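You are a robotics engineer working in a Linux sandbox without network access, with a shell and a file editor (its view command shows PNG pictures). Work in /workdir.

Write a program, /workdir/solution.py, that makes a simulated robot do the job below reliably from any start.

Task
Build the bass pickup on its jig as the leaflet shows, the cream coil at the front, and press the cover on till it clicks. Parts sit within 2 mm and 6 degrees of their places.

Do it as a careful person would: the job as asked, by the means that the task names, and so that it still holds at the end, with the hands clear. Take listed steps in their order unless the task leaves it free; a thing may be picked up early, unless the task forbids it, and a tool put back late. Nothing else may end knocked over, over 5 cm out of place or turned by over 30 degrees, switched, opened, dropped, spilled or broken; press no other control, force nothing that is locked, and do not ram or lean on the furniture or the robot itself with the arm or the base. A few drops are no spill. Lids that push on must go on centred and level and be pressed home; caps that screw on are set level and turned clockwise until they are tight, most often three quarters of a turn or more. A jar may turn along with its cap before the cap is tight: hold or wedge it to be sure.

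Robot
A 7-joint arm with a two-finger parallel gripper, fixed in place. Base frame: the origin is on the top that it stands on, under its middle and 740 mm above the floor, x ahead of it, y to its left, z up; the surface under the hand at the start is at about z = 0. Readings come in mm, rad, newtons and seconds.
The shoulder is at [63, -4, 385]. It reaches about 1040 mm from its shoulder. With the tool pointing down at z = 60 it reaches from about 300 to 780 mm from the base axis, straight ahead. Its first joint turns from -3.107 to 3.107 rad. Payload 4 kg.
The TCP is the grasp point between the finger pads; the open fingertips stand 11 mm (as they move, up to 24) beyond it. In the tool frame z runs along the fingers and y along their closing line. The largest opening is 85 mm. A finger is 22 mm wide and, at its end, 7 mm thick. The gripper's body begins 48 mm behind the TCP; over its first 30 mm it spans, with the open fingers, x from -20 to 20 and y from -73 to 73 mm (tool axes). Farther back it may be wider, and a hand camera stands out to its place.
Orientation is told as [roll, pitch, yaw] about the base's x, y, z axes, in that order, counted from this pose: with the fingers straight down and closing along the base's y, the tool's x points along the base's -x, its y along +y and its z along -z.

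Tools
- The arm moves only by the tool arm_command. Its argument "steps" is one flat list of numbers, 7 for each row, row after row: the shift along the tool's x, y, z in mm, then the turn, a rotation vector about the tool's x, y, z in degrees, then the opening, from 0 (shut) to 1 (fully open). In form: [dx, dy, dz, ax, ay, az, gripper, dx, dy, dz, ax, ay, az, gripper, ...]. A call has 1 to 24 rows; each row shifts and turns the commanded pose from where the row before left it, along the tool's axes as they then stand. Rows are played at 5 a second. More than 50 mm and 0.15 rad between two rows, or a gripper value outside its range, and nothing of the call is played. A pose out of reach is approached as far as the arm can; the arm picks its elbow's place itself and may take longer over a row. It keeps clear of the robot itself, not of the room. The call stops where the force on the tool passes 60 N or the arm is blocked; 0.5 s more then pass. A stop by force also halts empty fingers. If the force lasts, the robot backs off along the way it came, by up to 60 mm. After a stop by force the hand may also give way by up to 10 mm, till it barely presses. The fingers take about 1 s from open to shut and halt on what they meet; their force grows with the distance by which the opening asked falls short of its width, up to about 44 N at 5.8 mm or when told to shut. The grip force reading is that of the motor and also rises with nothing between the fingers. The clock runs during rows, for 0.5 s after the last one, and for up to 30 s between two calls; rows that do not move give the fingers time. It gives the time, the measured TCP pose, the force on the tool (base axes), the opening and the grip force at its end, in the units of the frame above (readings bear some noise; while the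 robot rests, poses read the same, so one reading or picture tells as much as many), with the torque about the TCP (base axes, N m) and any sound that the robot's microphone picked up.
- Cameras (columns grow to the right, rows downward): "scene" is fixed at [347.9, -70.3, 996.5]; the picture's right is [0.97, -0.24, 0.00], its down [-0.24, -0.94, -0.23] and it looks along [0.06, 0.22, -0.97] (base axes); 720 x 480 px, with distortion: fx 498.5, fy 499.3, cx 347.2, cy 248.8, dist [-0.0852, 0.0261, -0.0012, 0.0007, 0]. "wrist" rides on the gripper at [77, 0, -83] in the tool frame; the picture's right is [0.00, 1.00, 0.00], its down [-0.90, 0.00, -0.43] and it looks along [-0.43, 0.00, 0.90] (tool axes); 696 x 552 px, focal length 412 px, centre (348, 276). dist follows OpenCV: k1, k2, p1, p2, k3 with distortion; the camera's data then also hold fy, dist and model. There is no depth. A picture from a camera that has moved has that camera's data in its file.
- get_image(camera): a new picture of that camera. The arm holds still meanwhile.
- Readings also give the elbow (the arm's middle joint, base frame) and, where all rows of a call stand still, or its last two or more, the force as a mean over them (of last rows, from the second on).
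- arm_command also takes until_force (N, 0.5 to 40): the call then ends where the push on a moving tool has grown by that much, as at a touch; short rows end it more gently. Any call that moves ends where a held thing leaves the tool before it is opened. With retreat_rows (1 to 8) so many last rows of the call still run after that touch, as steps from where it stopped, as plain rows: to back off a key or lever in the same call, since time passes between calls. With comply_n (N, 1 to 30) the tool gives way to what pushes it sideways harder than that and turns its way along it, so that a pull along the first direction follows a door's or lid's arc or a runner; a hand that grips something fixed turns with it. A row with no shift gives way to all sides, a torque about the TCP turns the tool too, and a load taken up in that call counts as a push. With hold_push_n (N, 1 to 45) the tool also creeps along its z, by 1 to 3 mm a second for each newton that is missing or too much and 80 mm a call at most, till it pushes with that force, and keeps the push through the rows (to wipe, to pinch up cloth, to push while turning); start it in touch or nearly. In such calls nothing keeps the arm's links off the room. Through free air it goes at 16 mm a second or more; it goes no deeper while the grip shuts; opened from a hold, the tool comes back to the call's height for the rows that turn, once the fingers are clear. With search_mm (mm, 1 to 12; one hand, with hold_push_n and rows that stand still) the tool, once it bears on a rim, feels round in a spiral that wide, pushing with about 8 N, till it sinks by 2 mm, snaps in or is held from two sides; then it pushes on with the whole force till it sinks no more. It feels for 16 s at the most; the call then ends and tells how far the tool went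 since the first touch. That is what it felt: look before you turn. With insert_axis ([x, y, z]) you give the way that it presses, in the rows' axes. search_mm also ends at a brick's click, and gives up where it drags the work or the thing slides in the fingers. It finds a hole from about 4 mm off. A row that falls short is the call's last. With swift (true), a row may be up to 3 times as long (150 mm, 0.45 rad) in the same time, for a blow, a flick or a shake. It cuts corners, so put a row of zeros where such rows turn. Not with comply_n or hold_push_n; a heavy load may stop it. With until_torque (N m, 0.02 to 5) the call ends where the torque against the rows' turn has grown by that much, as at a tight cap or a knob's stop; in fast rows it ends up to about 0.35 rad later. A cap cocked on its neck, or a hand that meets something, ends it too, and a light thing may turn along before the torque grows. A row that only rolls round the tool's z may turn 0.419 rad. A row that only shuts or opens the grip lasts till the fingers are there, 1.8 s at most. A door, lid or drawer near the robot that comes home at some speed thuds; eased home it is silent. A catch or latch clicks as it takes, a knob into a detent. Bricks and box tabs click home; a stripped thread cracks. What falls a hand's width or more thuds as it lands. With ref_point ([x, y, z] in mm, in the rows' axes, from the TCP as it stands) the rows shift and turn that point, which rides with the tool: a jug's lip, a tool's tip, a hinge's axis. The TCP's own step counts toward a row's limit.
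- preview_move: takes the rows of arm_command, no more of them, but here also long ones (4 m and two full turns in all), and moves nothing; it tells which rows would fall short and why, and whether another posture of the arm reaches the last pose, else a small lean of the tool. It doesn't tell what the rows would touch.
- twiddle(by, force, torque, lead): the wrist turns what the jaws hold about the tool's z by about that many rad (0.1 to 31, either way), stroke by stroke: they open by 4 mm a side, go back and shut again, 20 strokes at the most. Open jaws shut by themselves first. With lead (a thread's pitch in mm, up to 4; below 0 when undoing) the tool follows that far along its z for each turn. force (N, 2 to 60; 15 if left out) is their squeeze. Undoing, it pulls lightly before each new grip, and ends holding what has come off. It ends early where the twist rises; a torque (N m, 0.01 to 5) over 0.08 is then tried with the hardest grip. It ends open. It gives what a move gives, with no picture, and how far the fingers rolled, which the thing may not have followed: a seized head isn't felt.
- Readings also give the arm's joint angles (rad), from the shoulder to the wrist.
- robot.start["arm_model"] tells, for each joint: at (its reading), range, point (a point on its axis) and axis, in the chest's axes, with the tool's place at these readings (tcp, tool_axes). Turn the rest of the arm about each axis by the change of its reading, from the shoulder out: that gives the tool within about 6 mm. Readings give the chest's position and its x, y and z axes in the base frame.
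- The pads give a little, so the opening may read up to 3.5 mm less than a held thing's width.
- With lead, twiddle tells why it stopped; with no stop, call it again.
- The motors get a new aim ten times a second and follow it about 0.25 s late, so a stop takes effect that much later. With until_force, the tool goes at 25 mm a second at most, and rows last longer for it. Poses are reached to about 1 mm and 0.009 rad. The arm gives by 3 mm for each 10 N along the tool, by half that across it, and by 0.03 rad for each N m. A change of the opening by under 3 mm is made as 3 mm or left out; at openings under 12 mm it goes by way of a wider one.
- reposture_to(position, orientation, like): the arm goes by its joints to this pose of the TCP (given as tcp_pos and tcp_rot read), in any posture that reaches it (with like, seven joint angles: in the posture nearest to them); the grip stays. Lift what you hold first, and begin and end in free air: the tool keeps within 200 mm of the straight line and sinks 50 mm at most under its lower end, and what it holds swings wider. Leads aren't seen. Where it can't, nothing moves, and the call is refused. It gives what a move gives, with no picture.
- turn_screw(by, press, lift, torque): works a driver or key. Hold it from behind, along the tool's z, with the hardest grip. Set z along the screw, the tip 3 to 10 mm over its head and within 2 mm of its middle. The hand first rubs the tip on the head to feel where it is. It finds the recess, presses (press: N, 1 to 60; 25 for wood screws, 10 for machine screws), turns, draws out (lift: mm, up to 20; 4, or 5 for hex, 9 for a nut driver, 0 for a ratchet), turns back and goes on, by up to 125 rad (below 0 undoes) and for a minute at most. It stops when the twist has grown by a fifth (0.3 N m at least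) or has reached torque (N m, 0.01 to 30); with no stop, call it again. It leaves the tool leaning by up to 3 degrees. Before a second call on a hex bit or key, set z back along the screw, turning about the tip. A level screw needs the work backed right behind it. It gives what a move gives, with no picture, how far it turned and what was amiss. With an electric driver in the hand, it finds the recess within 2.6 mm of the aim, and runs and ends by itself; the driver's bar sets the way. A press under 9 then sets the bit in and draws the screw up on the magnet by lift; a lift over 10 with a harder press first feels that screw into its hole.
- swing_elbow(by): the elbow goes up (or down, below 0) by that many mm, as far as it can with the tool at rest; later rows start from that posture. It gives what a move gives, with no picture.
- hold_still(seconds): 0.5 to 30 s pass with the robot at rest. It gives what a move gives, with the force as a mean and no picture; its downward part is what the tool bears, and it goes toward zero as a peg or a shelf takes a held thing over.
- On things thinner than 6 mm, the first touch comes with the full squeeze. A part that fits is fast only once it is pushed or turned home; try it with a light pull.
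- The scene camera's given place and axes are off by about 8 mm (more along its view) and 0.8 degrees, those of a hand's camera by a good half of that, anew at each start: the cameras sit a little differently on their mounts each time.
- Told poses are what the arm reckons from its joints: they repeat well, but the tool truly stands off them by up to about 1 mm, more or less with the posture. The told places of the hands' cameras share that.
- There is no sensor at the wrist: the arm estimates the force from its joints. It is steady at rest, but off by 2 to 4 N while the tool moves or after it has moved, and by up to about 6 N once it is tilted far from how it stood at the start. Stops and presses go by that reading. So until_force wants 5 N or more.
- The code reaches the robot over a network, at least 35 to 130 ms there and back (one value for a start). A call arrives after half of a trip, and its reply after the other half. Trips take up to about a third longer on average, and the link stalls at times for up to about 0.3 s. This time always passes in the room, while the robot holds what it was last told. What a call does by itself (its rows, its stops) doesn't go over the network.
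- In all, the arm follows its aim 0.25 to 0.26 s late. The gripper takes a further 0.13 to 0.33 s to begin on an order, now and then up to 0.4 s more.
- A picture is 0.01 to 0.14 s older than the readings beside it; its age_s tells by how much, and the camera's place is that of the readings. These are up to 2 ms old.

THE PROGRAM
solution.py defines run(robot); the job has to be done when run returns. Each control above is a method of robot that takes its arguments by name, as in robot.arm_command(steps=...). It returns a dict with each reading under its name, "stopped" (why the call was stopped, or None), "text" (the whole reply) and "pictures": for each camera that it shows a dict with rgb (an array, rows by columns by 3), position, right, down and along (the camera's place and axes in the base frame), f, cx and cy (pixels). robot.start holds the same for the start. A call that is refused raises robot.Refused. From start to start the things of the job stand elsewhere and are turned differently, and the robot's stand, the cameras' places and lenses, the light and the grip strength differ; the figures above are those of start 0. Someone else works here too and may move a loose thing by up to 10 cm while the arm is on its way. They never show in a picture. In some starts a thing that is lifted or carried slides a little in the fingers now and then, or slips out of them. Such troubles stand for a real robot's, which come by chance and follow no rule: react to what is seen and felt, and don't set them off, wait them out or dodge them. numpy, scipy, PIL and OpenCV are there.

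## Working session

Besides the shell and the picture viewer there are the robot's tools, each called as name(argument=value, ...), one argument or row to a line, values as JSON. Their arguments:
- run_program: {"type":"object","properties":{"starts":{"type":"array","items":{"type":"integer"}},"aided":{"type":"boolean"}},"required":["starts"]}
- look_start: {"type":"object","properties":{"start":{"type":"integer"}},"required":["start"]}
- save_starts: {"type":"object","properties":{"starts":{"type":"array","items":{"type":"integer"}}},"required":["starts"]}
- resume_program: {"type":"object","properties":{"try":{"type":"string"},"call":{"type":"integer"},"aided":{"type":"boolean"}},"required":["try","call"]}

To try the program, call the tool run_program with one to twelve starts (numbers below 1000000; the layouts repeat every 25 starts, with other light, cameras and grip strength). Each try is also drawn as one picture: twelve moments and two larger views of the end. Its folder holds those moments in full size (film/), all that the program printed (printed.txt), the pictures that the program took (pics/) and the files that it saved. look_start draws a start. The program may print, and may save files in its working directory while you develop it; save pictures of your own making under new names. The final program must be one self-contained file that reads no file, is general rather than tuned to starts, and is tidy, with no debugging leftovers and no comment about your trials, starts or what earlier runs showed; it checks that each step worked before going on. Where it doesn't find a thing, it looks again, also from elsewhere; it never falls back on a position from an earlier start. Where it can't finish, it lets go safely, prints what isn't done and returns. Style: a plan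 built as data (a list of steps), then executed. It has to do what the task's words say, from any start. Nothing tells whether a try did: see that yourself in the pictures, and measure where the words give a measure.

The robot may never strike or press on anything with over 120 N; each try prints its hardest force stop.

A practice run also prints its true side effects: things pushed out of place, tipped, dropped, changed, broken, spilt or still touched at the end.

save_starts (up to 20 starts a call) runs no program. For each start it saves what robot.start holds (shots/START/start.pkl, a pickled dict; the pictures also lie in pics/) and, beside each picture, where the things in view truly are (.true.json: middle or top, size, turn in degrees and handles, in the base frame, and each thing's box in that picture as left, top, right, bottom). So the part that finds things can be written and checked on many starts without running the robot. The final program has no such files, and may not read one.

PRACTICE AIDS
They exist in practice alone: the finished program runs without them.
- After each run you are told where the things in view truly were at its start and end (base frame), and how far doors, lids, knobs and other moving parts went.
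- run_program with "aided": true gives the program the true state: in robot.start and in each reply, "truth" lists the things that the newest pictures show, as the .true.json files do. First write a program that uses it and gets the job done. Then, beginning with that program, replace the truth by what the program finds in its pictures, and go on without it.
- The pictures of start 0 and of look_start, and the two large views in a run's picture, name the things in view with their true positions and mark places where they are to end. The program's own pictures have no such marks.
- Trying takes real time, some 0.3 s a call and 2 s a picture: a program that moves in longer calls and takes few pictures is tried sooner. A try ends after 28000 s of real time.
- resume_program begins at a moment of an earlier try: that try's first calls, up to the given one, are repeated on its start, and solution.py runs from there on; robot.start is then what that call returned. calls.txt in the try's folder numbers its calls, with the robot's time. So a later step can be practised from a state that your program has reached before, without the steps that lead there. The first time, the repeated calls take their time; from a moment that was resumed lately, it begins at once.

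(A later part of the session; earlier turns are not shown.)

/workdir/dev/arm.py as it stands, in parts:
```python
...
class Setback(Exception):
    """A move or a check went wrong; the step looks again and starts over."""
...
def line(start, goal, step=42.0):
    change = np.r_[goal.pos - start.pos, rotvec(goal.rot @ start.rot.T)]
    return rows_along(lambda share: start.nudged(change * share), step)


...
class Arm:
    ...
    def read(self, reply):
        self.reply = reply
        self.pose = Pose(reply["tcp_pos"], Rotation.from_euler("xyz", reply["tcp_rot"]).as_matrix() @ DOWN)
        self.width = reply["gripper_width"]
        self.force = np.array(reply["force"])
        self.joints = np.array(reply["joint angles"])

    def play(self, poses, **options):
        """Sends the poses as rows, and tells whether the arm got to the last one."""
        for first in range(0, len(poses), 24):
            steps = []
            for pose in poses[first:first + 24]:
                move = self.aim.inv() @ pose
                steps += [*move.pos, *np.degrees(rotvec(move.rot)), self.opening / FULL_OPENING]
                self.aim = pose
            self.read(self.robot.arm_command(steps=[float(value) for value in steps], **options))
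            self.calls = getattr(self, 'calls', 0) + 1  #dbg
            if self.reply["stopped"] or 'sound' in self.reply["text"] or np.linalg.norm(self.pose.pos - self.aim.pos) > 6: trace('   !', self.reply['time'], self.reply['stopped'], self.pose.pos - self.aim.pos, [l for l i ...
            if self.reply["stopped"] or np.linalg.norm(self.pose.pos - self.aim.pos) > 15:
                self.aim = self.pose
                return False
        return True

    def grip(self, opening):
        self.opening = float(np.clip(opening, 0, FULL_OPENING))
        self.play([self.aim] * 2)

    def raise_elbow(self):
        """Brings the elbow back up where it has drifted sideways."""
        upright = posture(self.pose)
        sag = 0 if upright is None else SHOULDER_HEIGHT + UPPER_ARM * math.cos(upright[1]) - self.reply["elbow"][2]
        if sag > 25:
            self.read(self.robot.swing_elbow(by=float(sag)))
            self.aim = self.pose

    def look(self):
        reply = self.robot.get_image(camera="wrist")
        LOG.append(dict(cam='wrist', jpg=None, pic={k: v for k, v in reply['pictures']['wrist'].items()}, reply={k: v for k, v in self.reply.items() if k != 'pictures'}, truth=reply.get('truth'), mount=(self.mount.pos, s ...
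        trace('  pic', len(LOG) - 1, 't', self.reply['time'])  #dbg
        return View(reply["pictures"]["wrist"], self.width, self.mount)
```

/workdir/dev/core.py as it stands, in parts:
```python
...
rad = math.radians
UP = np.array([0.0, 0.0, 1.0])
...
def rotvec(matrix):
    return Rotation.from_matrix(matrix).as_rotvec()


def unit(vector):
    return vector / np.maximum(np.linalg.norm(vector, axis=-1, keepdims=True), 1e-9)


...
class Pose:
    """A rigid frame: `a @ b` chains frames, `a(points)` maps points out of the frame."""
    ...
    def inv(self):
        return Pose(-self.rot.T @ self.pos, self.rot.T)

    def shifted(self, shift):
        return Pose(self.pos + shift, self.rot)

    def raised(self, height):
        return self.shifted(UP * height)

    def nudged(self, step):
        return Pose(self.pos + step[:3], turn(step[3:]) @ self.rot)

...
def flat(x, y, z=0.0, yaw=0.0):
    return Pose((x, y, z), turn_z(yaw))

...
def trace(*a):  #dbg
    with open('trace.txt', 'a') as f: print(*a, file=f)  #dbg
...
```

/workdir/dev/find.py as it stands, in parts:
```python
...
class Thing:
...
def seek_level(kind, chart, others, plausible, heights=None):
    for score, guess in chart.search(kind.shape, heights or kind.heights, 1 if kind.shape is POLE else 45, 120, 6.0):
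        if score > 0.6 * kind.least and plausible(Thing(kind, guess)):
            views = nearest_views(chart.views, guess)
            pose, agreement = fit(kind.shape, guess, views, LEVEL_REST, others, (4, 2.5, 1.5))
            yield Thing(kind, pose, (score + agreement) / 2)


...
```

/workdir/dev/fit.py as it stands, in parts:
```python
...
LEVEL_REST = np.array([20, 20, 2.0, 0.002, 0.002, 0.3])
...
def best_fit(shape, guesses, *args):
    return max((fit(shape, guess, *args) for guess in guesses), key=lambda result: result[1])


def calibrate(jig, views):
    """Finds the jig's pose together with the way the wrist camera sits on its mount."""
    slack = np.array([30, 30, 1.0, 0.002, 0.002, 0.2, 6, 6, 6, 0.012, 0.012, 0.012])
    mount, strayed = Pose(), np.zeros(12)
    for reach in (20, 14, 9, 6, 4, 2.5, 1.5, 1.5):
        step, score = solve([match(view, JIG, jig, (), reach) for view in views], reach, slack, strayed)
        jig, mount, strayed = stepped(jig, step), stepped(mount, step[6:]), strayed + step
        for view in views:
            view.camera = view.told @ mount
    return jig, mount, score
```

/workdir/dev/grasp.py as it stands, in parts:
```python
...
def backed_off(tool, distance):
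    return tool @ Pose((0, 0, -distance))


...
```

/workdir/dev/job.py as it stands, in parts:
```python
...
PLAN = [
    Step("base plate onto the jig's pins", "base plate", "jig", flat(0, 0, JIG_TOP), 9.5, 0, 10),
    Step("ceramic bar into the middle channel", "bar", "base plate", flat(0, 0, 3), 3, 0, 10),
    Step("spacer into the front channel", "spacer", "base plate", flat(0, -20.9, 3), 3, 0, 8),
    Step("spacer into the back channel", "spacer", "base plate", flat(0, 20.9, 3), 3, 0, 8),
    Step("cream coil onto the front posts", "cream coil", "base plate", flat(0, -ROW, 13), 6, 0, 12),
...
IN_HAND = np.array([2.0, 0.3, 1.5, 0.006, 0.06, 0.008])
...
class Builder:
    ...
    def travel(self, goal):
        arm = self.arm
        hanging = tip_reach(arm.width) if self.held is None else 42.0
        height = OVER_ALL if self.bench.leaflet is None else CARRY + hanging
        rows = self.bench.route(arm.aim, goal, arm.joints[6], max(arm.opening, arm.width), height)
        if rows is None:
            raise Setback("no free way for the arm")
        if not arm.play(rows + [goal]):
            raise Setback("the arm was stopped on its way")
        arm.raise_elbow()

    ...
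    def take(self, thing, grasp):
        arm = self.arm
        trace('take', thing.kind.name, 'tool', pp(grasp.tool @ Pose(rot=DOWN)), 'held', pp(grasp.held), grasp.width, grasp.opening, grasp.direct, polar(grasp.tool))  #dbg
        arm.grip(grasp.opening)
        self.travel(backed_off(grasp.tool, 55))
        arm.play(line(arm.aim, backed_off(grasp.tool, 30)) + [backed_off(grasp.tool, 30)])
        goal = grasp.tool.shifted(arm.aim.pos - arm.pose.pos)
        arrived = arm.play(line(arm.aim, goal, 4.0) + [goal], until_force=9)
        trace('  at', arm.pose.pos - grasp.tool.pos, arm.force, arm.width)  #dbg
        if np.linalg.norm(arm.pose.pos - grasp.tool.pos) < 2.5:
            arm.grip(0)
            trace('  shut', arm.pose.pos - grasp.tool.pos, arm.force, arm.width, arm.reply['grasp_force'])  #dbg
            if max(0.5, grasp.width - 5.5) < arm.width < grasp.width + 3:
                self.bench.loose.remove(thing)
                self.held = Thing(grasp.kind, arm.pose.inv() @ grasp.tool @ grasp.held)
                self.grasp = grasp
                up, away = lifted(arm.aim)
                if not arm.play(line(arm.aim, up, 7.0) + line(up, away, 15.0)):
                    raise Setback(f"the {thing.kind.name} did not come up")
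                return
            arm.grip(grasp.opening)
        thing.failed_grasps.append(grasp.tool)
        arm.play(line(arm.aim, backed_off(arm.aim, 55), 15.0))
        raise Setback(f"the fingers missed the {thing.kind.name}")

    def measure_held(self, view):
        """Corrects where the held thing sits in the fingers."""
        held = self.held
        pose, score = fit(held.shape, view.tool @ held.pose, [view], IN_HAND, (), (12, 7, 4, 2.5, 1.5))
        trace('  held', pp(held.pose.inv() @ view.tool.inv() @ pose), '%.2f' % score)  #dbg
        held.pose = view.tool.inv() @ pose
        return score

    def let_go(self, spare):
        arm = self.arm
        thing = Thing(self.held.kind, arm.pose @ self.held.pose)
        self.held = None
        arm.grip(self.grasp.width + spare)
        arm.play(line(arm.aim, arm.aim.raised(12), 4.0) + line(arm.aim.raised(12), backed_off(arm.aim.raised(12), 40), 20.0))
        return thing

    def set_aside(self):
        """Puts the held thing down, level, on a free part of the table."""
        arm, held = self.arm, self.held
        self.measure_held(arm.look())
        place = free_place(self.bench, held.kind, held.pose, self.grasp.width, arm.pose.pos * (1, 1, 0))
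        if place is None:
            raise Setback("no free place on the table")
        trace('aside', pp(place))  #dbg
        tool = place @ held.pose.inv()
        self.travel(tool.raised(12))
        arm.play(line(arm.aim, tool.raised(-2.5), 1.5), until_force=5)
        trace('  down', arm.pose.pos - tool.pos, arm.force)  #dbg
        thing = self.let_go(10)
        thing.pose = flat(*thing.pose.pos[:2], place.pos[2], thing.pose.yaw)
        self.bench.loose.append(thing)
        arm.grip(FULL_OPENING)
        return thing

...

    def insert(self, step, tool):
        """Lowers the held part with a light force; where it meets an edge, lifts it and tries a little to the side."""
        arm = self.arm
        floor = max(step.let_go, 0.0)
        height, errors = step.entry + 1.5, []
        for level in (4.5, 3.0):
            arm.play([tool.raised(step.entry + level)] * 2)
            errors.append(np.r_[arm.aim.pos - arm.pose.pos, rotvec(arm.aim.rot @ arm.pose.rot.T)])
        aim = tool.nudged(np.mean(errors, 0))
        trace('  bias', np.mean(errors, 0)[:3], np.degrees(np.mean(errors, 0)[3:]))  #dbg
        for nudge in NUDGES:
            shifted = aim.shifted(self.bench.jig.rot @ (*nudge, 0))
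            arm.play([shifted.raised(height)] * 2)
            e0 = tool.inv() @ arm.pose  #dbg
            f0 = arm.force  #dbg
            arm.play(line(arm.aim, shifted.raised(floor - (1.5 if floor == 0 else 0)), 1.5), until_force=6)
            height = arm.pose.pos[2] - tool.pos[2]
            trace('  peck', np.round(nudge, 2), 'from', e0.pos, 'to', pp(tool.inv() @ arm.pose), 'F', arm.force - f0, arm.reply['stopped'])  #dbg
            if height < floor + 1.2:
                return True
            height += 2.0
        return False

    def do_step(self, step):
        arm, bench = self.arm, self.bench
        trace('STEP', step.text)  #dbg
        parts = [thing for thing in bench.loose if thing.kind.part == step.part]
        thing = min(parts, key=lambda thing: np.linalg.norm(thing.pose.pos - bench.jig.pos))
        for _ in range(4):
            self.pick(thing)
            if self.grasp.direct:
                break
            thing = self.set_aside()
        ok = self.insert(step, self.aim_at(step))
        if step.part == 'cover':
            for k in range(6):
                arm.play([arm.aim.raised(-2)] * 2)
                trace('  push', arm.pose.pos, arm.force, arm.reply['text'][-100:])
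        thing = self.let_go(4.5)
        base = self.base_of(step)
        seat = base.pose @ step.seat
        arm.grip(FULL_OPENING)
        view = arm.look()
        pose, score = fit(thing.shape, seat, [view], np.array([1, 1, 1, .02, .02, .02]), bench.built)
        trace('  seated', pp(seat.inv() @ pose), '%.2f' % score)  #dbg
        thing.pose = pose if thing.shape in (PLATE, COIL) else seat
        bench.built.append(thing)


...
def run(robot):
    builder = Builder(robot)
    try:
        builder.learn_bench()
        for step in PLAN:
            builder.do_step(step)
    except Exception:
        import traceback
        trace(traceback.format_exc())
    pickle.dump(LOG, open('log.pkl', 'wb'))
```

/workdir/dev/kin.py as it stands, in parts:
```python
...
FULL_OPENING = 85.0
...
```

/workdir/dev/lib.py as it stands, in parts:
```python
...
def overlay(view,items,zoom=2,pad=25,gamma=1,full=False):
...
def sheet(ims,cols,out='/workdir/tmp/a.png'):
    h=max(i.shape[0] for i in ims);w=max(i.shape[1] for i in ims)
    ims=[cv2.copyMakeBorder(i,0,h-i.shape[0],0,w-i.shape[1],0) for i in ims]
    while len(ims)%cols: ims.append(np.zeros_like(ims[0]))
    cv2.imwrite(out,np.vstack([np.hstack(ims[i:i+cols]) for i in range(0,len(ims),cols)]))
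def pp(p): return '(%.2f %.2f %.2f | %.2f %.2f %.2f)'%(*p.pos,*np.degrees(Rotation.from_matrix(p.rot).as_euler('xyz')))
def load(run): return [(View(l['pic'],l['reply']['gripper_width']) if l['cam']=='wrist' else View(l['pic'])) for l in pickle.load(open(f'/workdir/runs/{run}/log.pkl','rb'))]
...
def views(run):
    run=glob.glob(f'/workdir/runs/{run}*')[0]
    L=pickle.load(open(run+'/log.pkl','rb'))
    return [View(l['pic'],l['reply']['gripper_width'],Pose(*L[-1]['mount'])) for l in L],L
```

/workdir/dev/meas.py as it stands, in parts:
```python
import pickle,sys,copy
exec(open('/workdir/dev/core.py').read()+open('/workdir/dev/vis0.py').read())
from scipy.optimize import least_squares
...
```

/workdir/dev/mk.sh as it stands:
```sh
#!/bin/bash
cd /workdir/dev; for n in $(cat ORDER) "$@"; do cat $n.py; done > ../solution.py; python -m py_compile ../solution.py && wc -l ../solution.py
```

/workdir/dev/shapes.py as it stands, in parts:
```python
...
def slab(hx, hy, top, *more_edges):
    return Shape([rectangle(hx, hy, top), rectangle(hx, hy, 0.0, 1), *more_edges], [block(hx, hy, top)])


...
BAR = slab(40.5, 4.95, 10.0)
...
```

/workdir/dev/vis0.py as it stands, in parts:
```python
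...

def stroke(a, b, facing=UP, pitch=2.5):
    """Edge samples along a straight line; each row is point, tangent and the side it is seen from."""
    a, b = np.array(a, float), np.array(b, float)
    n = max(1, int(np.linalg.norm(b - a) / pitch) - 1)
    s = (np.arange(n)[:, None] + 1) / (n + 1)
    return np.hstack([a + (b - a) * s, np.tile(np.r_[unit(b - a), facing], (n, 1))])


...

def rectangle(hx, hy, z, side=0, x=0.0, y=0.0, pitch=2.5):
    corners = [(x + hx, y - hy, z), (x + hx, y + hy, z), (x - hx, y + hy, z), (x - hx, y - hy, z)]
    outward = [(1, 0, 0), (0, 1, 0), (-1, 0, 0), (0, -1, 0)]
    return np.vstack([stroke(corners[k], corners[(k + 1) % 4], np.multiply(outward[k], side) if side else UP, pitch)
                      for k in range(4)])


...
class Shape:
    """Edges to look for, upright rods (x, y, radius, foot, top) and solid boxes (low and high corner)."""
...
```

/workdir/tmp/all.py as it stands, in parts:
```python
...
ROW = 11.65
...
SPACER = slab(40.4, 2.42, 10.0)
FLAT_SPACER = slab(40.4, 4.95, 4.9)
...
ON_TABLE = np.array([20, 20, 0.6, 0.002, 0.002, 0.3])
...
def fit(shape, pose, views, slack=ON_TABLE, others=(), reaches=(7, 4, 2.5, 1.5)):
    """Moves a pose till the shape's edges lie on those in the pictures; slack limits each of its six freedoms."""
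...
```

```bash
cd /workdir; grep -v '  pic\|   !\|stock' runs/011_start7/trace.txt | awk '/STEP black/{f=1} f' | cut -c1-150 | grep -v 'take\|  at\|shut' | head -110; grep '   !' runs/011_start7/trace.txt | tail -8 | cut -c1-300
```

```text
STEP black coil onto the back posts
again black coil [(np.float64(0.74), '(394.03 343.21 -0.08 | 0.00 0.00 69.03)', np.True_), (np.float64(0.29), '(390.66 334.37 -0.09 | 0.00 -0.00 68.86
  held (-0.98 -0.50 -0.03 | 0.13 0.39 0.22) 0.79
  base (0.27 -0.53 -0.12 | 0.00 0.00 0.22) 0.61
  bias [-0.   -0.06 -0.53] [ 0.01  0.03 -0.07]
  peck [0 0] from [ 0.25 -0.08 -7.48] to (-0.35 0.20 -4.78 | 0.05 0.26 -0.04) F [0.6 1.8 1.8] stopped in row 3: the force on the tool changed by as mu
  peck [0 0] from [-0.15  0.41 -5.68] to (-0.05 0.00 -4.88 | 0.05 0.14 -0.04) F [ 1.3 -0.9  0.2] stopped in row 3: the force on the tool changed by as
  peck [0 0] from [ 0.15  0.61 -5.77] to (0.05 -0.19 -4.88 | -0.18 -0.37 0.31) F [ 1.3 -0.8  2. ] stopped in row 3: the force on the tool changed by a
  peck [0.45 0.  ] from [ 0.05  0.71 -5.07] to (0.05 0.50 -4.67 | -0.06 -0.14 -0.16) F [ 0.8 -0.8  1.5] stopped in row 3: the force on the tool change
  peck [0.   0.45] from [-0.05  0.21 -5.48] to (0.45 -0.79 -6.28 | 0.22 0.31 0.37) F [ 0.9 -0.3  2. ] stopped in row 3: the force on the tool changed 
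  peck [-0.45  0.  ] from [ 0.05  0.82 -7.47] to (-0.05 0.40 -4.78 | -0.01 -0.20 -0.27) F [0.  0.6 2.6] stopped in row 4: the force on the tool change
  peck [-0.   -0.45] from [-0.25  0.61 -5.67] to (-0.15 0.50 -4.67 | -0.06 -0.26 0.25) F [-1.5 -0.3  4.3] None
  peck [0.85 0.  ] from [ 1.05 -0.18 -6.98] to (-0.15 0.10 -4.78 | -0.06 -0.09 0.26) F [-1.5  0.4  0.8] stopped in row 3: the force on the tool change
  peck [0.6 0.6] from [-0.05  0.01 -5.08] to (0.05 -0.20 -4.78 | -0.18 -0.26 0.20) F [0.7 0.  1.9] stopped in row 3: the force on the tool changed by 
  peck [0.   0.85] from [ 1.25 -0.98 -6.88] to (0.86 -1.29 -5.78 | 0.11 0.60 -0.04) F [-0.8  0.   3.2] None
  peck [-0.6  0.6] from [ 1.05 -0.98 -7.68] to (0.46 -0.99 -5.48 | 0.11 0.32 -0.04) F [0.4 0.8 0.7] stopped in row 3: the force on the tool changed by
  peck [-0.85  0.  ] from [-0.05  0.41 -6.78] to (-0.35 0.40 -4.68 | -0.06 -0.08 -0.04) F [0.3 0.  2.7] stopped in row 3: the force on the tool change
  peck [-0.6 -0.6] from [-0.35  0.71 -5.97] to (-0.25 0.80 -4.87 | -0.06 -0.08 -0.04) F [-0.9  0.1  5.5] None
  peck [-0.   -0.85] from [-0.25  0.51 -6.67] to (-0.25 0.90 -4.97 | -0.06 -0.08 -0.04) F [-0.2  0.1  2.6] stopped in row 3: the force on the tool cha
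  peck [ 0.6 -0.6] from [ 0.65  0.31 -5.78] to (0.05 0.31 -4.98 | 0.11 0.31 0.43) F [-1.1  0.5  1.8] stopped in row 3: the force on the tool changed b
  seated (-0.43 -0.64 1.74 | 0.32 0.80 -0.26) 0.69
STEP pole piece into hole 1 of the cream coil
again pole piece [(np.float64(0.77), '(325.27 294.86 0.80 | -0.00 -0.00 0.00)', np.True_)]
  held (0.74 -0.01 0.39 | 0.00 -0.36 -0.00) 0.40
  base (-0.13 -0.28 0.07 | 0.00 0.00 -0.04) 0.87
  bias [-0.78  1.25  0.23] [-0.12 -0.31 -0.31]
  peck [0 0] from [ -0.93  -0.5  -22.45] to (-0.06 0.21 -20.59 | -0.11 0.38 0.15) F [ 0.  -0.7  0. ] stopped in row 5: the force on the tool changed b
  peck [0 0] from [ -2.64  -2.3  -22.47] to (-2.43 -2.10 -22.28 | -0.11 0.38 0.15) F [0.5 0.3 0.9] stopped in row 4: the force on the tool changed by 
  peck [0 0] from [ -1.62  -1.42 -24.62] to (-1.19 -0.69 -21.24 | -0.38 -0.08 0.61) F [-0.3 -0.9  0.9] stopped in row 5: the force on the tool changed
  peck [0.45 0.  ] from [ -1.67  -2.11 -23.31] to (-1.73 -1.80 -22.31 | 0.29 0.21 0.15) F [0.5 0.3 1.2] stopped in row 4: the force on the tool change
  peck [0.   0.45] from [ -1.8   -2.02 -24.11] to (-1.73 -1.90 -22.21 | -0.22 0.38 0.15) F [0.7 1.1 2. ] stopped in row 3: the force on the tool chang
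  peck [-0.45  0.  ] from [ -1.6   -2.02 -24.21] to (-1.93 -1.90 -22.40 | -0.20 0.44 0.66) F [-0.6 -0.5  2. ] stopped in row 4: the force on the tool 
  peck [-0.   -0.45] from [ -1.8   -1.82 -24.11] to (-1.67 -0.59 -20.72 | -0.33 0.38 0.26) F [-0.4 -1.7  0.8] stopped in row 5: the force on the tool 
  peck [0.85 0.  ] from [ -1.35  -2.11 -22.92] to (-1.12 -1.50 -22.13 | 0.18 0.32 0.15) F [ 0.6 -0.4  0.9] stopped in row 5: the force on the tool cha
  peck [0.6 0.6] from [ -1.5   -2.62 -24.11] to (-1.42 -2.70 -22.11 | 0.18 0.21 0.15) F [-0.4 -0.1  0.5] stopped in row 4: the force on the tool chang
  peck [0.   0.85] from [ -1.21  -2.42 -24.22] to (-1.23 -2.30 -22.32 | -0.26 0.50 0.66) F [ 1.1 -0.2  2.2] stopped in row 4: the force on the tool ch
  peck [-0.6  0.6] from [ -2.41  -2.12 -24.28] to (-2.33 -1.70 -22.29 | 0.18 0.21 0.15) F [1.1 0.4 2.1] stopped in row 4: the force on the tool change
  peck [-0.85  0.  ] from [ -2.51  -1.92 -24.38] to (-1.90 -1.09 -21.41 | -0.28 0.49 0.15) F [-0.8  0.3  2.3] stopped in row 5: the force on the tool 
  peck [-0.6 -0.6] from [ -3.48  -1.61 -23.64] to (-2.83 -1.80 -22.17 | -0.21 0.15 0.55) F [-0.3 -1.2  1.7] stopped in row 4: the force on the tool ch
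  peck [-0.   -0.85] from [ -2.61  -0.22 -24.29] to (-1.44 0.12 -20.14 | -0.21 0.10 0.55) F [ 2.1 -0.6 -0.6] stopped in row 6: the force on the tool c
  peck [ 0.6 -0.6] from [ -1.03  -1.3  -22.34] to (-1.78 -0.39 -20.92 | -0.11 0.61 0.03) F [ 0.2 -0.1  1.7] stopped in row 4: the force on the tool ch
  seated (0.21 0.22 -0.16 | -0.09 0.02 0.00) 0.63
STEP pole piece into hole 2 of the cream coil
again pole piece [(np.float64(0.77), '(379.21 156.33 -0.57 | 0.00 0.01 0.00)', np.True_), (np.float64(0.41), '(387.19 161.13 0.24 | -0.00 -0.00 0.00)'
  held (-1.73 0.02 0.14 | -0.02 -1.14 0.00) 0.39
  base (-1.15 0.32 0.32 | -0.00 -0.00 0.03) 0.86
  bias [ 0.35 -0.95 -0.05] [-0.19 -0.03  0.34]
  peck [0 0] from [ -1.9   -0.04 -21.53] to (-0.38 -0.06 -10.40 | 0.18 -0.03 -0.19) F [ 1.4 -1.6 -0.8] None
  seated (0.21 -0.27 -0.15 | 0.14 0.11 0.00) 0.56
STEP pole piece into hole 3 of the cream coil
again pole piece [(np.float64(0.73), '(259.91 328.93 -0.81 | -0.00 -0.00 0.00)', np.True_), (np.float64(0.34), '(265.27 336.69 -0.52 | -0.00 0.00 -0.0
  held (-0.65 -0.02 0.81 | -0.00 -0.33 0.00) 0.35
  base (-0.65 0.64 0.24 | -0.00 0.01 0.01) 0.85
  bias [-0.38 -1.22 -0.03] [-0.31 -0.05  0.  ]
  peck [0 0] from [ -0.96  -0.2  -22.26] to (-0.45 0.22 -10.78 | -0.20 0.15 0.02) F [-1.7 -0.5  1. ] None
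  seated (0.20 0.26 -0.05 | -0.12 0.18 -0.00) 0.57
STEP pole piece into hole 4 of the cream coil
again pole piece [(np.float64(0.77), '(276.81 381.35 -1.29 | -0.00 -0.00 0.00)', np.True_)]
  held (-0.38 -0.05 1.15 | 0.04 -0.45 -0.00) 0.34
  base (-0.70 0.62 0.08 | -0.00 -0.02 -0.14) 0.76
  bias [-0.41 -0.58 -0.22] [ 0.05 -0.18  0.19]
  peck [0 0] from [ -0.83  -0.7  -22.8 ] to (-0.20 0.34 -11.23 | 0.10 0.22 -0.36) F [-1.2  1.7  0.9] None
  seated (0.27 -0.07 -0.10 | 0.04 0.16 0.00) 0.51
STEP pole piece into hole 1 of the black coil
again pole piece [(np.float64(0.78), '(310.97 392.95 -1.21 | -0.00 -0.00 -0.00)', np.True_)]
  held (-0.10 -0.07 1.09 | 0.01 0.15 0.00) 0.38
  base (-0.46 0.50 0.52 | -0.00 0.00 0.05) 0.68
  bias [-1.76 -0.9  -0.88] [-0.01 -0.13  0.01]
  peck [0 0] from [ -0.85  -0.41 -22.66] to (-0.48 -0.27 -10.57 | -0.02 -0.16 -0.05) F [-1.4 -0.1 -2. ] None
  seated (-0.03 -0.02 0.04 | -0.03 0.01 0.00) 0.51
STEP pole piece into hole 2 of the black coil
again pole piece [(np.float64(0.69), '(185.20 111.09 0.08 | -0.01 -0.00 0.00)', np.True_)]
  held (-1.15 -0.04 1.08 | 0.02 1.18 0.00) 0.61
  base (-0.61 0.52 0.43 | -0.01 -0.01 -0.15) 0.47
  bias [-0.99 -0.8  -1.31] [-0.1  -0.31  0.09]
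  peck [0 0] from [ -6.43  -0.36 -21.1 ] to (-3.26 -0.18 -10.15 | -0.16 0.32 0.06) F [-0.2 -0.9  1.7] None
  seated (0.16 0.48 -0.15 | -0.27 0.15 -0.00) 0.55
STEP pole piece into hole 3 of the black coil
again pole piece [(np.float64(0.75), '(204.27 387.25 -1.08 | -0.00 0.00 -0.00)', np.True_), (np.float64(0.37), '(209.99 396.89 -0.53 | -0.00 -0.00 0.0
  held (-0.88 -0.04 0.65 | 0.00 0.73 0.00) 0.33
  base (-0.30 0.29 0.17 | -0.00 0.01 0.02) 0.33
  bias [-0.9  -1.43 -1.43] [-0.18 -0.17  0.09]
  peck [0 0] from [ -0.06  -0.02 -22.93] to (-0.13 -0.30 -10.33 | -0.27 0.06 0.20) F [0.  0.6 1.2] None
  seated (-0.01 0.43 -0.00 | -0.25 0.01 -0.00) 0.57
STEP pole piece into hole 4 of the black coil
again pole piece [(np.float64(0.73), '(202.06 -5.60 0.60 | 0.01 0.00 0.00)', np.True_), (np.float64(0.28), '(211.16 -4.73 1.11 | 0.00 -0.00 -0.00)', n
  held (-1.18 -0.10 1.01 | 0.01 -0.23 -0.00) 0.37
aside (460.98 30.57 0.10 | 0.00 0.00 4.36)
  down [0.29 0.81 1.42] [0.4 1.5 1.3]
again pole piece [(np.float64(0.79), '(461.18 31.77 -0.45 | 0.00 0.00 0.00)', np.True_)]
  held (-1.48 -0.07 0.67 | 0.01 -0.41 0.00) 0.54
  base (-0.49 0.85 0.15 | -0.00 -0.01 -0.08) 0.52
  bias [ 0.3   0.97 -0.13] [ 0.03 -0.1  -0.07]
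  peck [0 0] from [ -0.39  -0.61 -22.02] to (-0.43 -0.26 -10.62 | -0.03 -0.10 -0.06) F [ 0.   0.3 -1.4] None
  seated (0.05 0.54 -0.05 | -0.30 0.02 -0.00) 0.55
STEP cover on till it clicks
again cover [(np.float64(0.82), '(512.50 309.34 0.04 | -0.00 0.02 10.20)', np.True_)]
  held (-1.32 -0.15 -0.51 | -0.02 -0.10 0.15) 0.89
  base (-0.15 0.19 0.14 | -0.00 0.02 0.08) 0.49
  bias [ 1.28  1.05 -0.7 ] [-0.13 -0.   -0.29]
  peck [0 0] from [  0.09   0.46 -24.51] to (0.11 0.16 -12.11 | 0.19 -0.00 0.22) F [ 2.2 -0.5  2.2] stopped in row 11: the force on the tool changed b
  peck [0 0] from [  1.2   -1.65 -13.7 ] to (1.32 -1.54 -11.60 | -0.21 -0.00 0.22) F [0.4 0.8 0.4] stopped in row 5: the force on the tool changed by 
  peck [0 0] from [  1.1   -0.95 -13.41] to (1.12 -1.23 -11.40 | -0.21 -0.06 0.22) F [-0.4  0.   1.6] stopped in row 4: the force on the tool changed 
  peck [0.45 0.  ] from [  1.21  -0.34 -12.21] to (1.12 -0.53 -11.01 | -0.27 -0.40 -0.00) F [0.6 0.1 1.2] stopped in row 4: the force on the tool chan
  peck [0.   0.45] from [  1.01  -1.74 -11.9 ] to (1.02 -2.03 -11.40 | 0.08 0.00 0.29) F [ 0.6 -0.1  1.8] stopped in row 3: the force on the tool chan
  peck [-0.45  0.  ] from [  1.21  -1.24 -12.3 ] to (0.92 -1.33 -11.00 | -0.32 0.18 0.80) F [2.6 1.1 0.5] stopped in row 4: the force on the tool chan
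  peck [-0.   -0.45] from [  1.31  -0.14 -11.91] to (1.03 -0.72 -9.71 | 0.08 0.00 0.29) F [ 0.4 -0.1  0.9] stopped in row 5: the force on the tool cha
  peck [0.85 0.  ] from [  1.42  -0.63 -10.91] to (1.09 -0.87 -3.61 | -0.56 -0.06 -0.01) F [0.6 1.7 2.8] stopped in row 7: the force on the tool chang
  peck [0.6 0.6] from [ 1.08 -0.78 -4.01] to (0.99 -1.08 -3.70 | -0.15 -0.06 0.29) F [1.5 0.6 0.9] stopped in row 4: the force on the tool changed by 
  peck [0.   0.85] from [ 0.98 -1.18 -4.  ] to (0.89 -1.37 -3.50 | -0.38 0.11 0.11) F [ 0.3 -0.6  2. ] stopped in row 4: the force on the tool changed
   ! 687.1 stopped in row 3: the force on the tool changed by as much as was asked; the commanded pose now lies on the row's line, as far along as the tool got [0.88 0.6  6.01] []
   ! 689.4 stopped in row 4: the force on the tool changed by as much as was asked; the commanded pose now lies on the row's line, as far along as the tool got [0.53 1.2  5.91] []
   ! 691.8 stopped in row 4: the force on the tool changed by as much as was asked; the commanded pose now lies on the row's line, as far along as the tool got [-1.37 -0.95  4.31] []
   ! 694.1 stopped in row 4: the force on the tool changed by as much as was asked; the commanded pose now lies on the row's line, as far along as the tool got [-1.97 -1.    4.31] []
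   ! 698.0 None [0.1 0.  6.4] []
   ! 699.0 None [0.1 0.  8.4] []
   ! 700.0 None [ 0.1  0.1 10.3] []
   ! 702.9 None [ 0.   0.3 11.3] []
```

```bash
cd /workdir; ls runs/011_start7; sed -n 60,64p runs/011_start7/calls.txt | cut -c1-250; grep -n 'STEP\|  pic' runs/011_start7/trace.txt | sed -n 19,40p | tr '\n' ' '; grep -v '  pic\|   !\|stock' runs/011_start7/trace.txt | awk '/STEP cer/{f=1} /STEP cream/{f=0} f' | cut -c1-130 | head -24
```

```text
calls.txt
film
film.png
log.pkl
pics
printed.txt
solution.py
trace.txt
60 106.4 s arm_command
61 106.5 s get_image
62 109.0 s arm_command
63 110.4 s arm_command
64 111.4 s arm_command
19:  pic 18 t 50.5 40:STEP base plate onto the jig's pins 41:  pic 19 t 77.5 46:  pic 20 t 90.6 52:  pic 21 t 101.0 54:STEP ceramic bar into the middle channel 55:  pic 22 t 106.4 60:  pic 23 t 121.4 68:  pic 24 t 134.1 70:STEP spacer into the front channel 71:  pic 25 t 137.8 76:  pic 26 t 151.2 81:  pic 27 t 161.8 83:STEP spacer into the back channel 84:  pic 28 t 165.7 89:  pic 29 t 178.6 123:  pic 30 t 223.8 125:STEP cream coil onto the front posts 126:  pic 31 t 227.5 131:  pic 32 t 240.7 165:  pic 33 t 286.1 167:STEP black coil onto the back posts STEP ceramic bar into the middle channel
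again bar [(np.float64(0.57), '(248.96 111.49 -0.22 | 0.00 0.00 101.39)', np.True_), (np.float64(0.24), '(240.27 100.79 0.03 | -0.
take bar tool (248.41 114.20 30.37 | -0.00 -16.00 -78.61) held (5.77 -0.00 30.17 | 180.00 16.00 -0.00) 10 22 True [  0.54 220.32  
  at [-0.11  0.4   0.03] [-0.3  1.1  1.9] 22.2
  shut [-0.01  0.4   0.13] [-0.2  1.1  2.2] 10.1 38.7
  held (0.40 0.05 0.07 | -0.01 -0.36 -0.21) 0.67
  base (-0.13 0.31 0.10 | 0.01 -0.00 -0.02) 0.70
  bias [-1.16 -0.16  0.35] [ 0.05 -0.03  0.21]
  peck [0 0] from [-1.99 -0.65 -3.98] to (-1.36 -0.84 -2.61 | -0.02 0.09 0.11) F [-0.9 -0.4  1.1] stopped in row 5: the force on t
  peck [0 0] from [-2.53  0.75 -4.35] to (-1.03 0.58 -0.83 | -0.13 -0.03 -0.28) F [-0.8 -0.9  1.1] stopped in row 5: the force on 
  seated (0.04 0.39 0.76 | -0.15 0.05 0.37) 0.79
STEP spacer into the front channel
again spacer [(np.float64(0.94), '(148.84 286.47 8.50 | 0.00 0.00 0.01)', np.True_)]
take spacer tool (148.84 286.47 38.19 | -0.00 -0.00 -179.99) held (0.00 0.00 29.69 | 180.00 0.00 -0.00) 4.9 12.5 True [  1.27 299.
  at [-0.64  0.13  1.01] [1.4 1.  2.3] 12.1
  shut [-0.64  0.03  1.01] [1.5 1.2 2.7] 5.1 36.5
  held (-0.83 0.02 0.52 | -0.00 -0.59 -0.08) 0.58
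  base (-0.07 0.16 -0.10 | -0.02 -0.01 0.11) 0.57
  bias [ 0.4   0.58 -0.14] [ 0.    0.14 -0.33]
  peck [0 0] from [-0.24  0.06 -4.48] to (0.05 0.48 0.01 | 0.23 -0.09 0.37) F [-1.3 -0.3  5.1] None
  seated (0.15 0.05 0.13 | -0.03 0.17 -0.08) 0.75
STEP spacer into the back channel
again spacer [(np.float64(0.94), '(148.75 354.56 8.52 | 0.00 0.00 0.05)', np.True_)]
take spacer tool (148.75 354.56 38.21 | -0.00 -0.00 -179.95) held (0.00 0.00 29.69 | 180.00 0.00 -0.00) 4.9 12.5 True [  1.33 365.
```

```bash
cd /workdir; cat > tmp/v1.py <<'E'
exec(open('/workdir/dev/lib.py').read())
V,L=views('011')
def T(i,name):
    return [t for t in L[i]['truth'] if name in t['name']]
for i in (22,23,24): print(i,[(t['name'],t['centre'],t.get('turn')) for t in L[i]['truth'] if 'bar' in t['name'] or 'plate' in t['name']])
ims=[V[i].rgb[:,:,::-1] for i in (22,23,24,26)]
sheet(ims,2)
E
python tmp/v1.py
```

```text
22 [('pickup base plate', [320.0, 230.0, 36.0], None), ('ceramic bar', [249.0, 107.0, 5.0], None)]
23 [('pickup base plate', [320.0, 230.0, 36.0], None), ('ceramic bar', [317.0, 231.0, 42.0], None), ('plate block', [495.0, 180.0, 8.0], None)]
24 [('pickup base plate', [320.0, 230.0, 36.0], None), ('ceramic bar', [315.0, 230.0, 36.0], None), ('plate block', [495.0, 180.0, 8.0], None)]
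```

View /workdir/tmp/a.png

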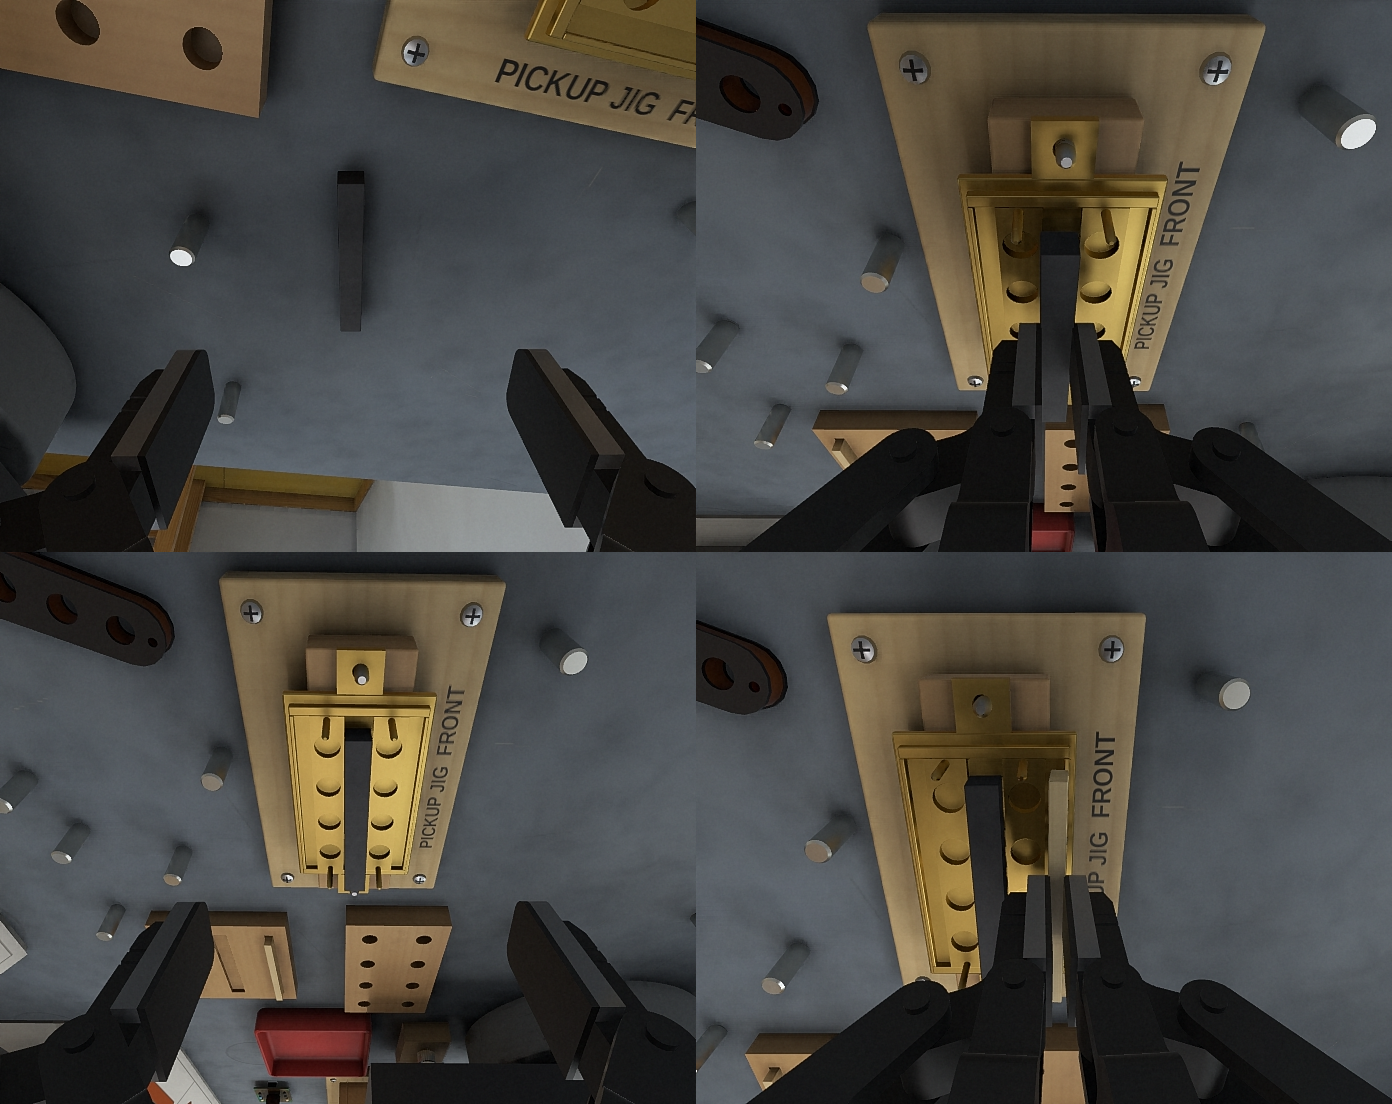

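```bash
cd /workdir; python - <<'E'
import re
s=open('dev/vis0.py').read()
s=s.replace("""    n = max(1, int(np.linalg.norm(b - a) / pitch) - 1)
""","""    n = max(least, int(np.linalg.norm(b - a) / pitch) - 1)
""").replace("def stroke(a, b, facing=UP, pitch=2.5):","def stroke(a, b, facing=UP, pitch=2.5, least=1):")
s=s.replace("def rectangle(hx, hy, z, side=0, x=0.0, y=0.0, pitch=2.5):","def rectangle(hx, hy, z, side=0, x=0.0, y=0.0, pitch=2.5, least=1):")
s=s.replace("np.multiply(outward[k], side) if side else UP, pitch)","np.multiply(outward[k], side) if side else UP, pitch, least)")
open('dev/vis0.py','w').write(s)
s=open('dev/shapes.py').read()
s=s.replace("Shape([rectangle(hx, hy, top), rectangle(hx, hy, 0.0, 1), *more_edges]","Shape([rectangle(hx, hy, top, least=8), rectangle(hx, hy, 0.0, 1, least=8), *more_edges]")
open('dev/shapes.py','w').write(s)
E
cat > tmp/v1.py <<'E'
exec(open('/workdir/dev/lib.py').read())
V,L=views('011')
print(L[22]['truth'][0])
p0=flat(248.96,111.49,-.22,rad(101.39))
for dx in (-8,-6,-4,-2,0,2,4):
    p,s=fit(BAR,p0@flat(dx,0),[V[22]],ON_TABLE,(),(4,2.5,1.5)); print(dx,pp(p0.inv()@p),'%.3f'%s)
h=Pose((5.77,0,30.17),Rotation.from_euler('xyz',[180,16,0],degrees=True).as_matrix())
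p0=V[23].tool@h
ims=[]
for dx in (-8,-6,-4,-2,0,2,4,6):
    p,s=fit(BAR,p0@flat(dx,0),[V[23]],IN_HAND,(),(7,4,2.5,1.5)); print(dx,pp(p0.inv()@p),'%.3f'%s)
    if dx in(-4,0,4): ims.append(overlay(V[23],[(BAR,p)],3,gamma=.6))
sheet(ims,3)
E
python tmp/v1.py; grep -i 'sound' runs/011_start7/trace.txt | head -3 | cut -c1-200; grep -c '   !' runs/011_start7/trace.txt; python -c "
import pickle;L=pickle.load(open('/workdir/runs/011_start7/log.pkl','rb'));print(L[24]['reply'].keys());print(L[-1]['reply']['text'])"
```

```text
{'name': 'pickup base plate', 'centre': [320.0, 230.0, 36.0], 'size': [126.0, 55.0, 19.0], 'yaw': 180.0, 'tilt': 0, 'foot_top_z': [26.0, 45.0]}
-8 (-7.68 -0.04 -0.05 | -0.00 -0.00 0.18) 0.534
-6 (-5.34 -0.02 -0.36 | -0.00 -0.01 0.08) 0.734
-4 (-5.34 -0.02 -0.36 | -0.00 -0.01 0.08) 0.734
-2 (-2.61 -0.01 -0.07 | 0.00 -0.00 0.04) 0.540
0 (-0.03 0.00 -0.03 | 0.00 0.00 0.01) 0.577
2 (2.40 0.01 -0.07 | 0.00 -0.00 -0.01) 0.555
4 (3.24 0.02 -0.06 | -0.00 -0.00 -0.03) 0.504
-8 (-7.82 0.11 0.47 | -0.03 1.15 -0.33) 0.536
-6 (-5.81 0.02 1.14 | -0.01 1.80 -0.15) 0.639
-4 (-4.99 0.07 -0.06 | -0.01 -0.67 -0.26) 0.803
-2 (-2.57 0.09 0.51 | -0.02 0.56 -0.32) 0.587
0 (0.16 -0.03 0.63 | -0.00 2.89 -0.09) 0.547
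2 (2.33 0.03 0.12 | -0.01 -0.83 -0.25) 0.652
4 (4.92 -0.01 -0.21 | -0.00 0.47 -0.22) 0.562
6 (5.74 0.00 -0.05 | 0.00 -1.25 -0.21) 0.566
80
dict_keys(['stopped', 'text', 'time', 'tcp_pos', 'tcp_rot', 'force', 'mean force', 'torque', 'gripper_width', 'grasp_force', 'joint angles', 'elbow', "joints allow a turn about the tool's z of", 'chest position', 'chest axes', 'truth'])
time: 706.0
tcp_pos: [322.7, 230.5, 99.7]
tcp_rot: [-0.004, -0.007, 3.136]
force: [-0.4, 0.9, -0.7]
mean force: [-0.52, 0.98, -0.7]
torque: [-0.21, -0.08, -0.05]
gripper_width: 85.0
grasp_force: 0.1
joint angles: [0.749, 0.681, 0.054, 2.187, -0.148, 0.281, -0.569]
elbow: [258.0, 175.9, 712.0]
joints allow a turn about the tool's z of: [3.491, -5.061]
chest position: [0.1, -0.0, 384.6]
chest axes: [[1.0, 0.0, 0.0], [0.0, 1.0, 0.0], [0.0, 0.0, 1.0]]
```

View /workdir/tmp/a.png

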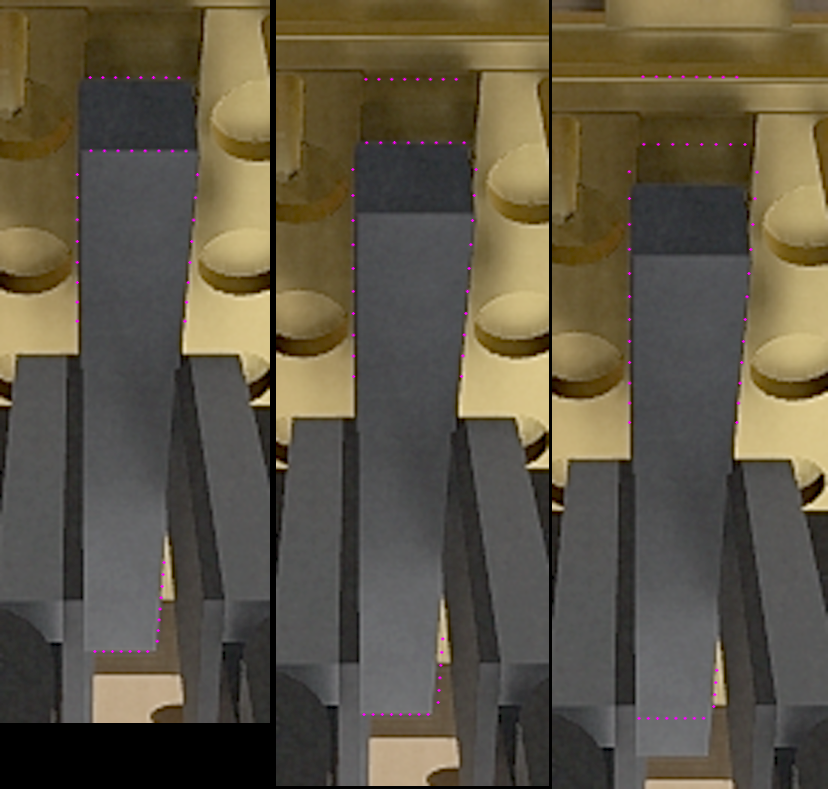

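```bash
cd /workdir
python - <<'E'
s=open('dev/arm.py').read()
a=s.index("    def play(self"); b=s.index("    def raise_elbow")
s=s[:a]+'''    def play(self, poses, **options):
        """Sends the poses as rows, and tells whether the arm got to the last one."""
        for first in range(0, len(poses), 24):
            steps = []
            for pose in poses[first:first + 24]:
                move = self.aim.inv() @ pose
                steps += [*move.pos, *np.degrees(rotvec(move.rot)), self.opening / FULL_OPENING]
                self.aim = pose
            self.read(self.robot.arm_command(steps=[float(value) for value in steps], **options))
            if self.reply["stopped"] or np.linalg.norm(self.pose.pos - self.aim.pos) > 15:
                turned = np.abs(np.reshape(steps, (-1, 7))[:, 3:6]).max() > 0.5
                self.aim = Pose(self.pose.pos, self.pose.rot if turned else self.aim.rot)
                return False
        return True

    def glide(self, poses):
        """Moves through free air, and draws the aim toward where the arm has come to rest."""
        if not self.play(poses + poses[-1:]):
            raise Setback("the arm was stopped on its way")
        self.aim = self.aim.nudged(np.r_[0.7 * (self.pose.pos - self.aim.pos), 0.3 * rotvec(self.pose.rot @ self.aim.rot.T)])

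    def feel(self, goal, force, step):
        """Goes straight toward a place till the tool touches something."""
        start, way = self.aim, unit(goal - self.aim.pos)
        if not self.play(line(start, Pose(goal, start.rot), step), until_force=force):
            self.aim = start.shifted(way * ((self.pose.pos - start.pos) @ way))

    def press(self, force, search=None, rows=3):
        """Pushes straight down with a force, if asked to feeling round for the way in."""
        options = {"search_mm": search} if search else {}
        self.play([self.aim] * rows, hold_push_n=force, insert_axis=list(map(float, -self.aim.rot[2])), **options)
        self.aim = Pose(self.pose.pos, self.aim.rot)

    def grip(self, opening):
        self.opening = float(np.clip(opening, 0, FULL_OPENING))
        self.play([self.aim] * 2)

'''+s[b:]
open('dev/arm.py','w').write(s)

s=open('dev/fit.py').read()
s=s.replace('''def calibrate(jig''','''def fit_along(shape, pose, *args):
    """A fit that is also started further along the shape's length, as one end edge is easily taken for another."""
    return best_fit(shape, [pose @ flat(shift, 0) for shift in (0, 2.5, -2.5, 5, -5, 8, -8)], *args)


def calibrate(jig''')
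open('dev/fit.py','w').write(s)

s=open('dev/find.py').read()
s=s.replace('''            yield Thing(kind, pose, (score + agreement) / 2)''','''            if agreement > 0.7 * kind.least and kind.shape in (BAR, SPACER, FLAT_SPACER):
                pose, agreement = fit_along(kind.shape, pose, views, LEVEL_REST, others, (2.5, 1.5))
            yield Thing(kind, pose, (score + agreement) / 2)''')
open('dev/find.py','w').write(s)

s=open('dev/job.py').read()
s=s.replace('''        if not arm.play(rows + [goal]):
            raise Setback("the arm was stopped on its way")
''','''        arm.glide(rows)
''')
s=s.replace('''        arm.play(line(arm.aim, backed_off(grasp.tool, 30)) + [backed_off(grasp.tool, 30)])
        goal = grasp.tool.shifted(arm.aim.pos - arm.pose.pos)
        arrived = arm.play(line(arm.aim, goal, 4.0) + [goal], until_force=9)
''','''        arm.glide(line(arm.aim, backed_off(grasp.tool, 30)))
        arm.feel(grasp.tool.pos, 9, 4.0)
''')
s=s.replace("pose, score = fit(held.shape, view.tool @ held.pose, [view], IN_HAND, (), (12, 7, 4, 2.5, 1.5))","pose, score = fit_along(held.shape, view.tool @ held.pose, [view], IN_HAND)")
s=s.replace("arm.play(line(arm.aim, tool.raised(-2.5), 1.5), until_force=5)","arm.feel(tool.raised(-2.5).pos, 5, 1.5)")
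a=s.index("    def insert(self"); b=s.index("    def do_step")
s=s[:a]+'''    def insert(self, step, tool):
        arm = self.arm
        checkpoint(self, step, tool)  #dbg
        arm.glide(line(arm.aim, tool.raised(step.entry + 3.5)))
        arm.glide(line(arm.aim, tool.raised(step.entry + 2)))
        trace('  start', arm.pose.pos - tool.pos, arm.force)  #dbg
        arm.press(step.push, 3)
        trace('  search', arm.pose.pos - tool.pos, arm.force)  #dbg
        arm.play([arm.aim] * 3)
        trace('  still', arm.pose.pos - tool.pos, arm.force)  #dbg
        for k in range(5):
            if arm.force[2] > 4:
                arm.play([arm.aim.raised(arm.force[2] * 0.3)] * 2)
                trace('  ease', arm.pose.pos - tool.pos, arm.force)  #dbg

'''+s[b:]
a=s.index("        if step.part == 'cover':"); b=s.index("        thing = self.let_go(4.5)")
s=s[:a]+s[b:]
s=s.replace("pose, score = fit(thing.shape, seat, [view], np.array([1, 1, 1, .02, .02, .02]), bench.built)","pose, score = fit_along(thing.shape, seat, [view], np.array([1, 1, 1, .02, .02, .02]), bench.built)")
s=s.replace("    builder = Builder(robot)\n","    robot = Spy(robot)\n    builder = Builder(robot)\n")
open('dev/job.py','w').write(s)

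s=open('dev/core.py').read()
s+='''class Spy:  #dbg
    def __init__(self, robot): self.robot, self.n, self.start, self.Refused = robot, 0, robot.start, robot.Refused  #dbg
    def __getattr__(self, name):  #dbg
        def call(**k):  #dbg
            r = getattr(self.robot, name)(**k); self.n += 1  #dbg
            extra = [l for l in r['text'].split('\\n') if l.split(':')[0] not in r or l.startswith('sound')] if name != 'get_image' else []  #dbg
            if extra or (r['stopped'] and 'as much as was asked' not in r['stopped']): trace('   !', self.n, r.get('time'), r['stopped'], [l for l in extra if l != r['stopped']], {a: b for a, b in r.items() if 'search' in a or 'sound' in a})  #dbg
            return r  #dbg
        return call  #dbg
def checkpoint(b, step, tool=None):  #dbg
    P = lambda p: None if p is None else (p.pos, p.rot)  #dbg
    T = lambda ts: [(t.kind.name, P(t.pose)) for t in ts if t]  #dbg
    g = getattr(b, 'grasp', None)  #dbg
    pickle.dump(dict(jig=P(b.bench.jig), leaflet=P(b.bench.leaflet), hue=b.bench.hue, mount=P(b.arm.mount), aim=P(b.arm.aim), opening=b.arm.opening, loose=T(b.bench.loose), built=T(b.bench.built), held=T([b.held]), grasp=g and (P(g.tool), P(g.held), g.kind.name, *g[3:]), step=PLAN.index(step), tool=P(tool)), open('state_%d.pkl' % b.robot.n, 'wb'))  #dbg
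    trace('  ckpt', b.robot.n)  #dbg
'''
open('dev/core.py','w').write(s)
E
dev/mk.sh
```

```text
1255 ../solution.py
```

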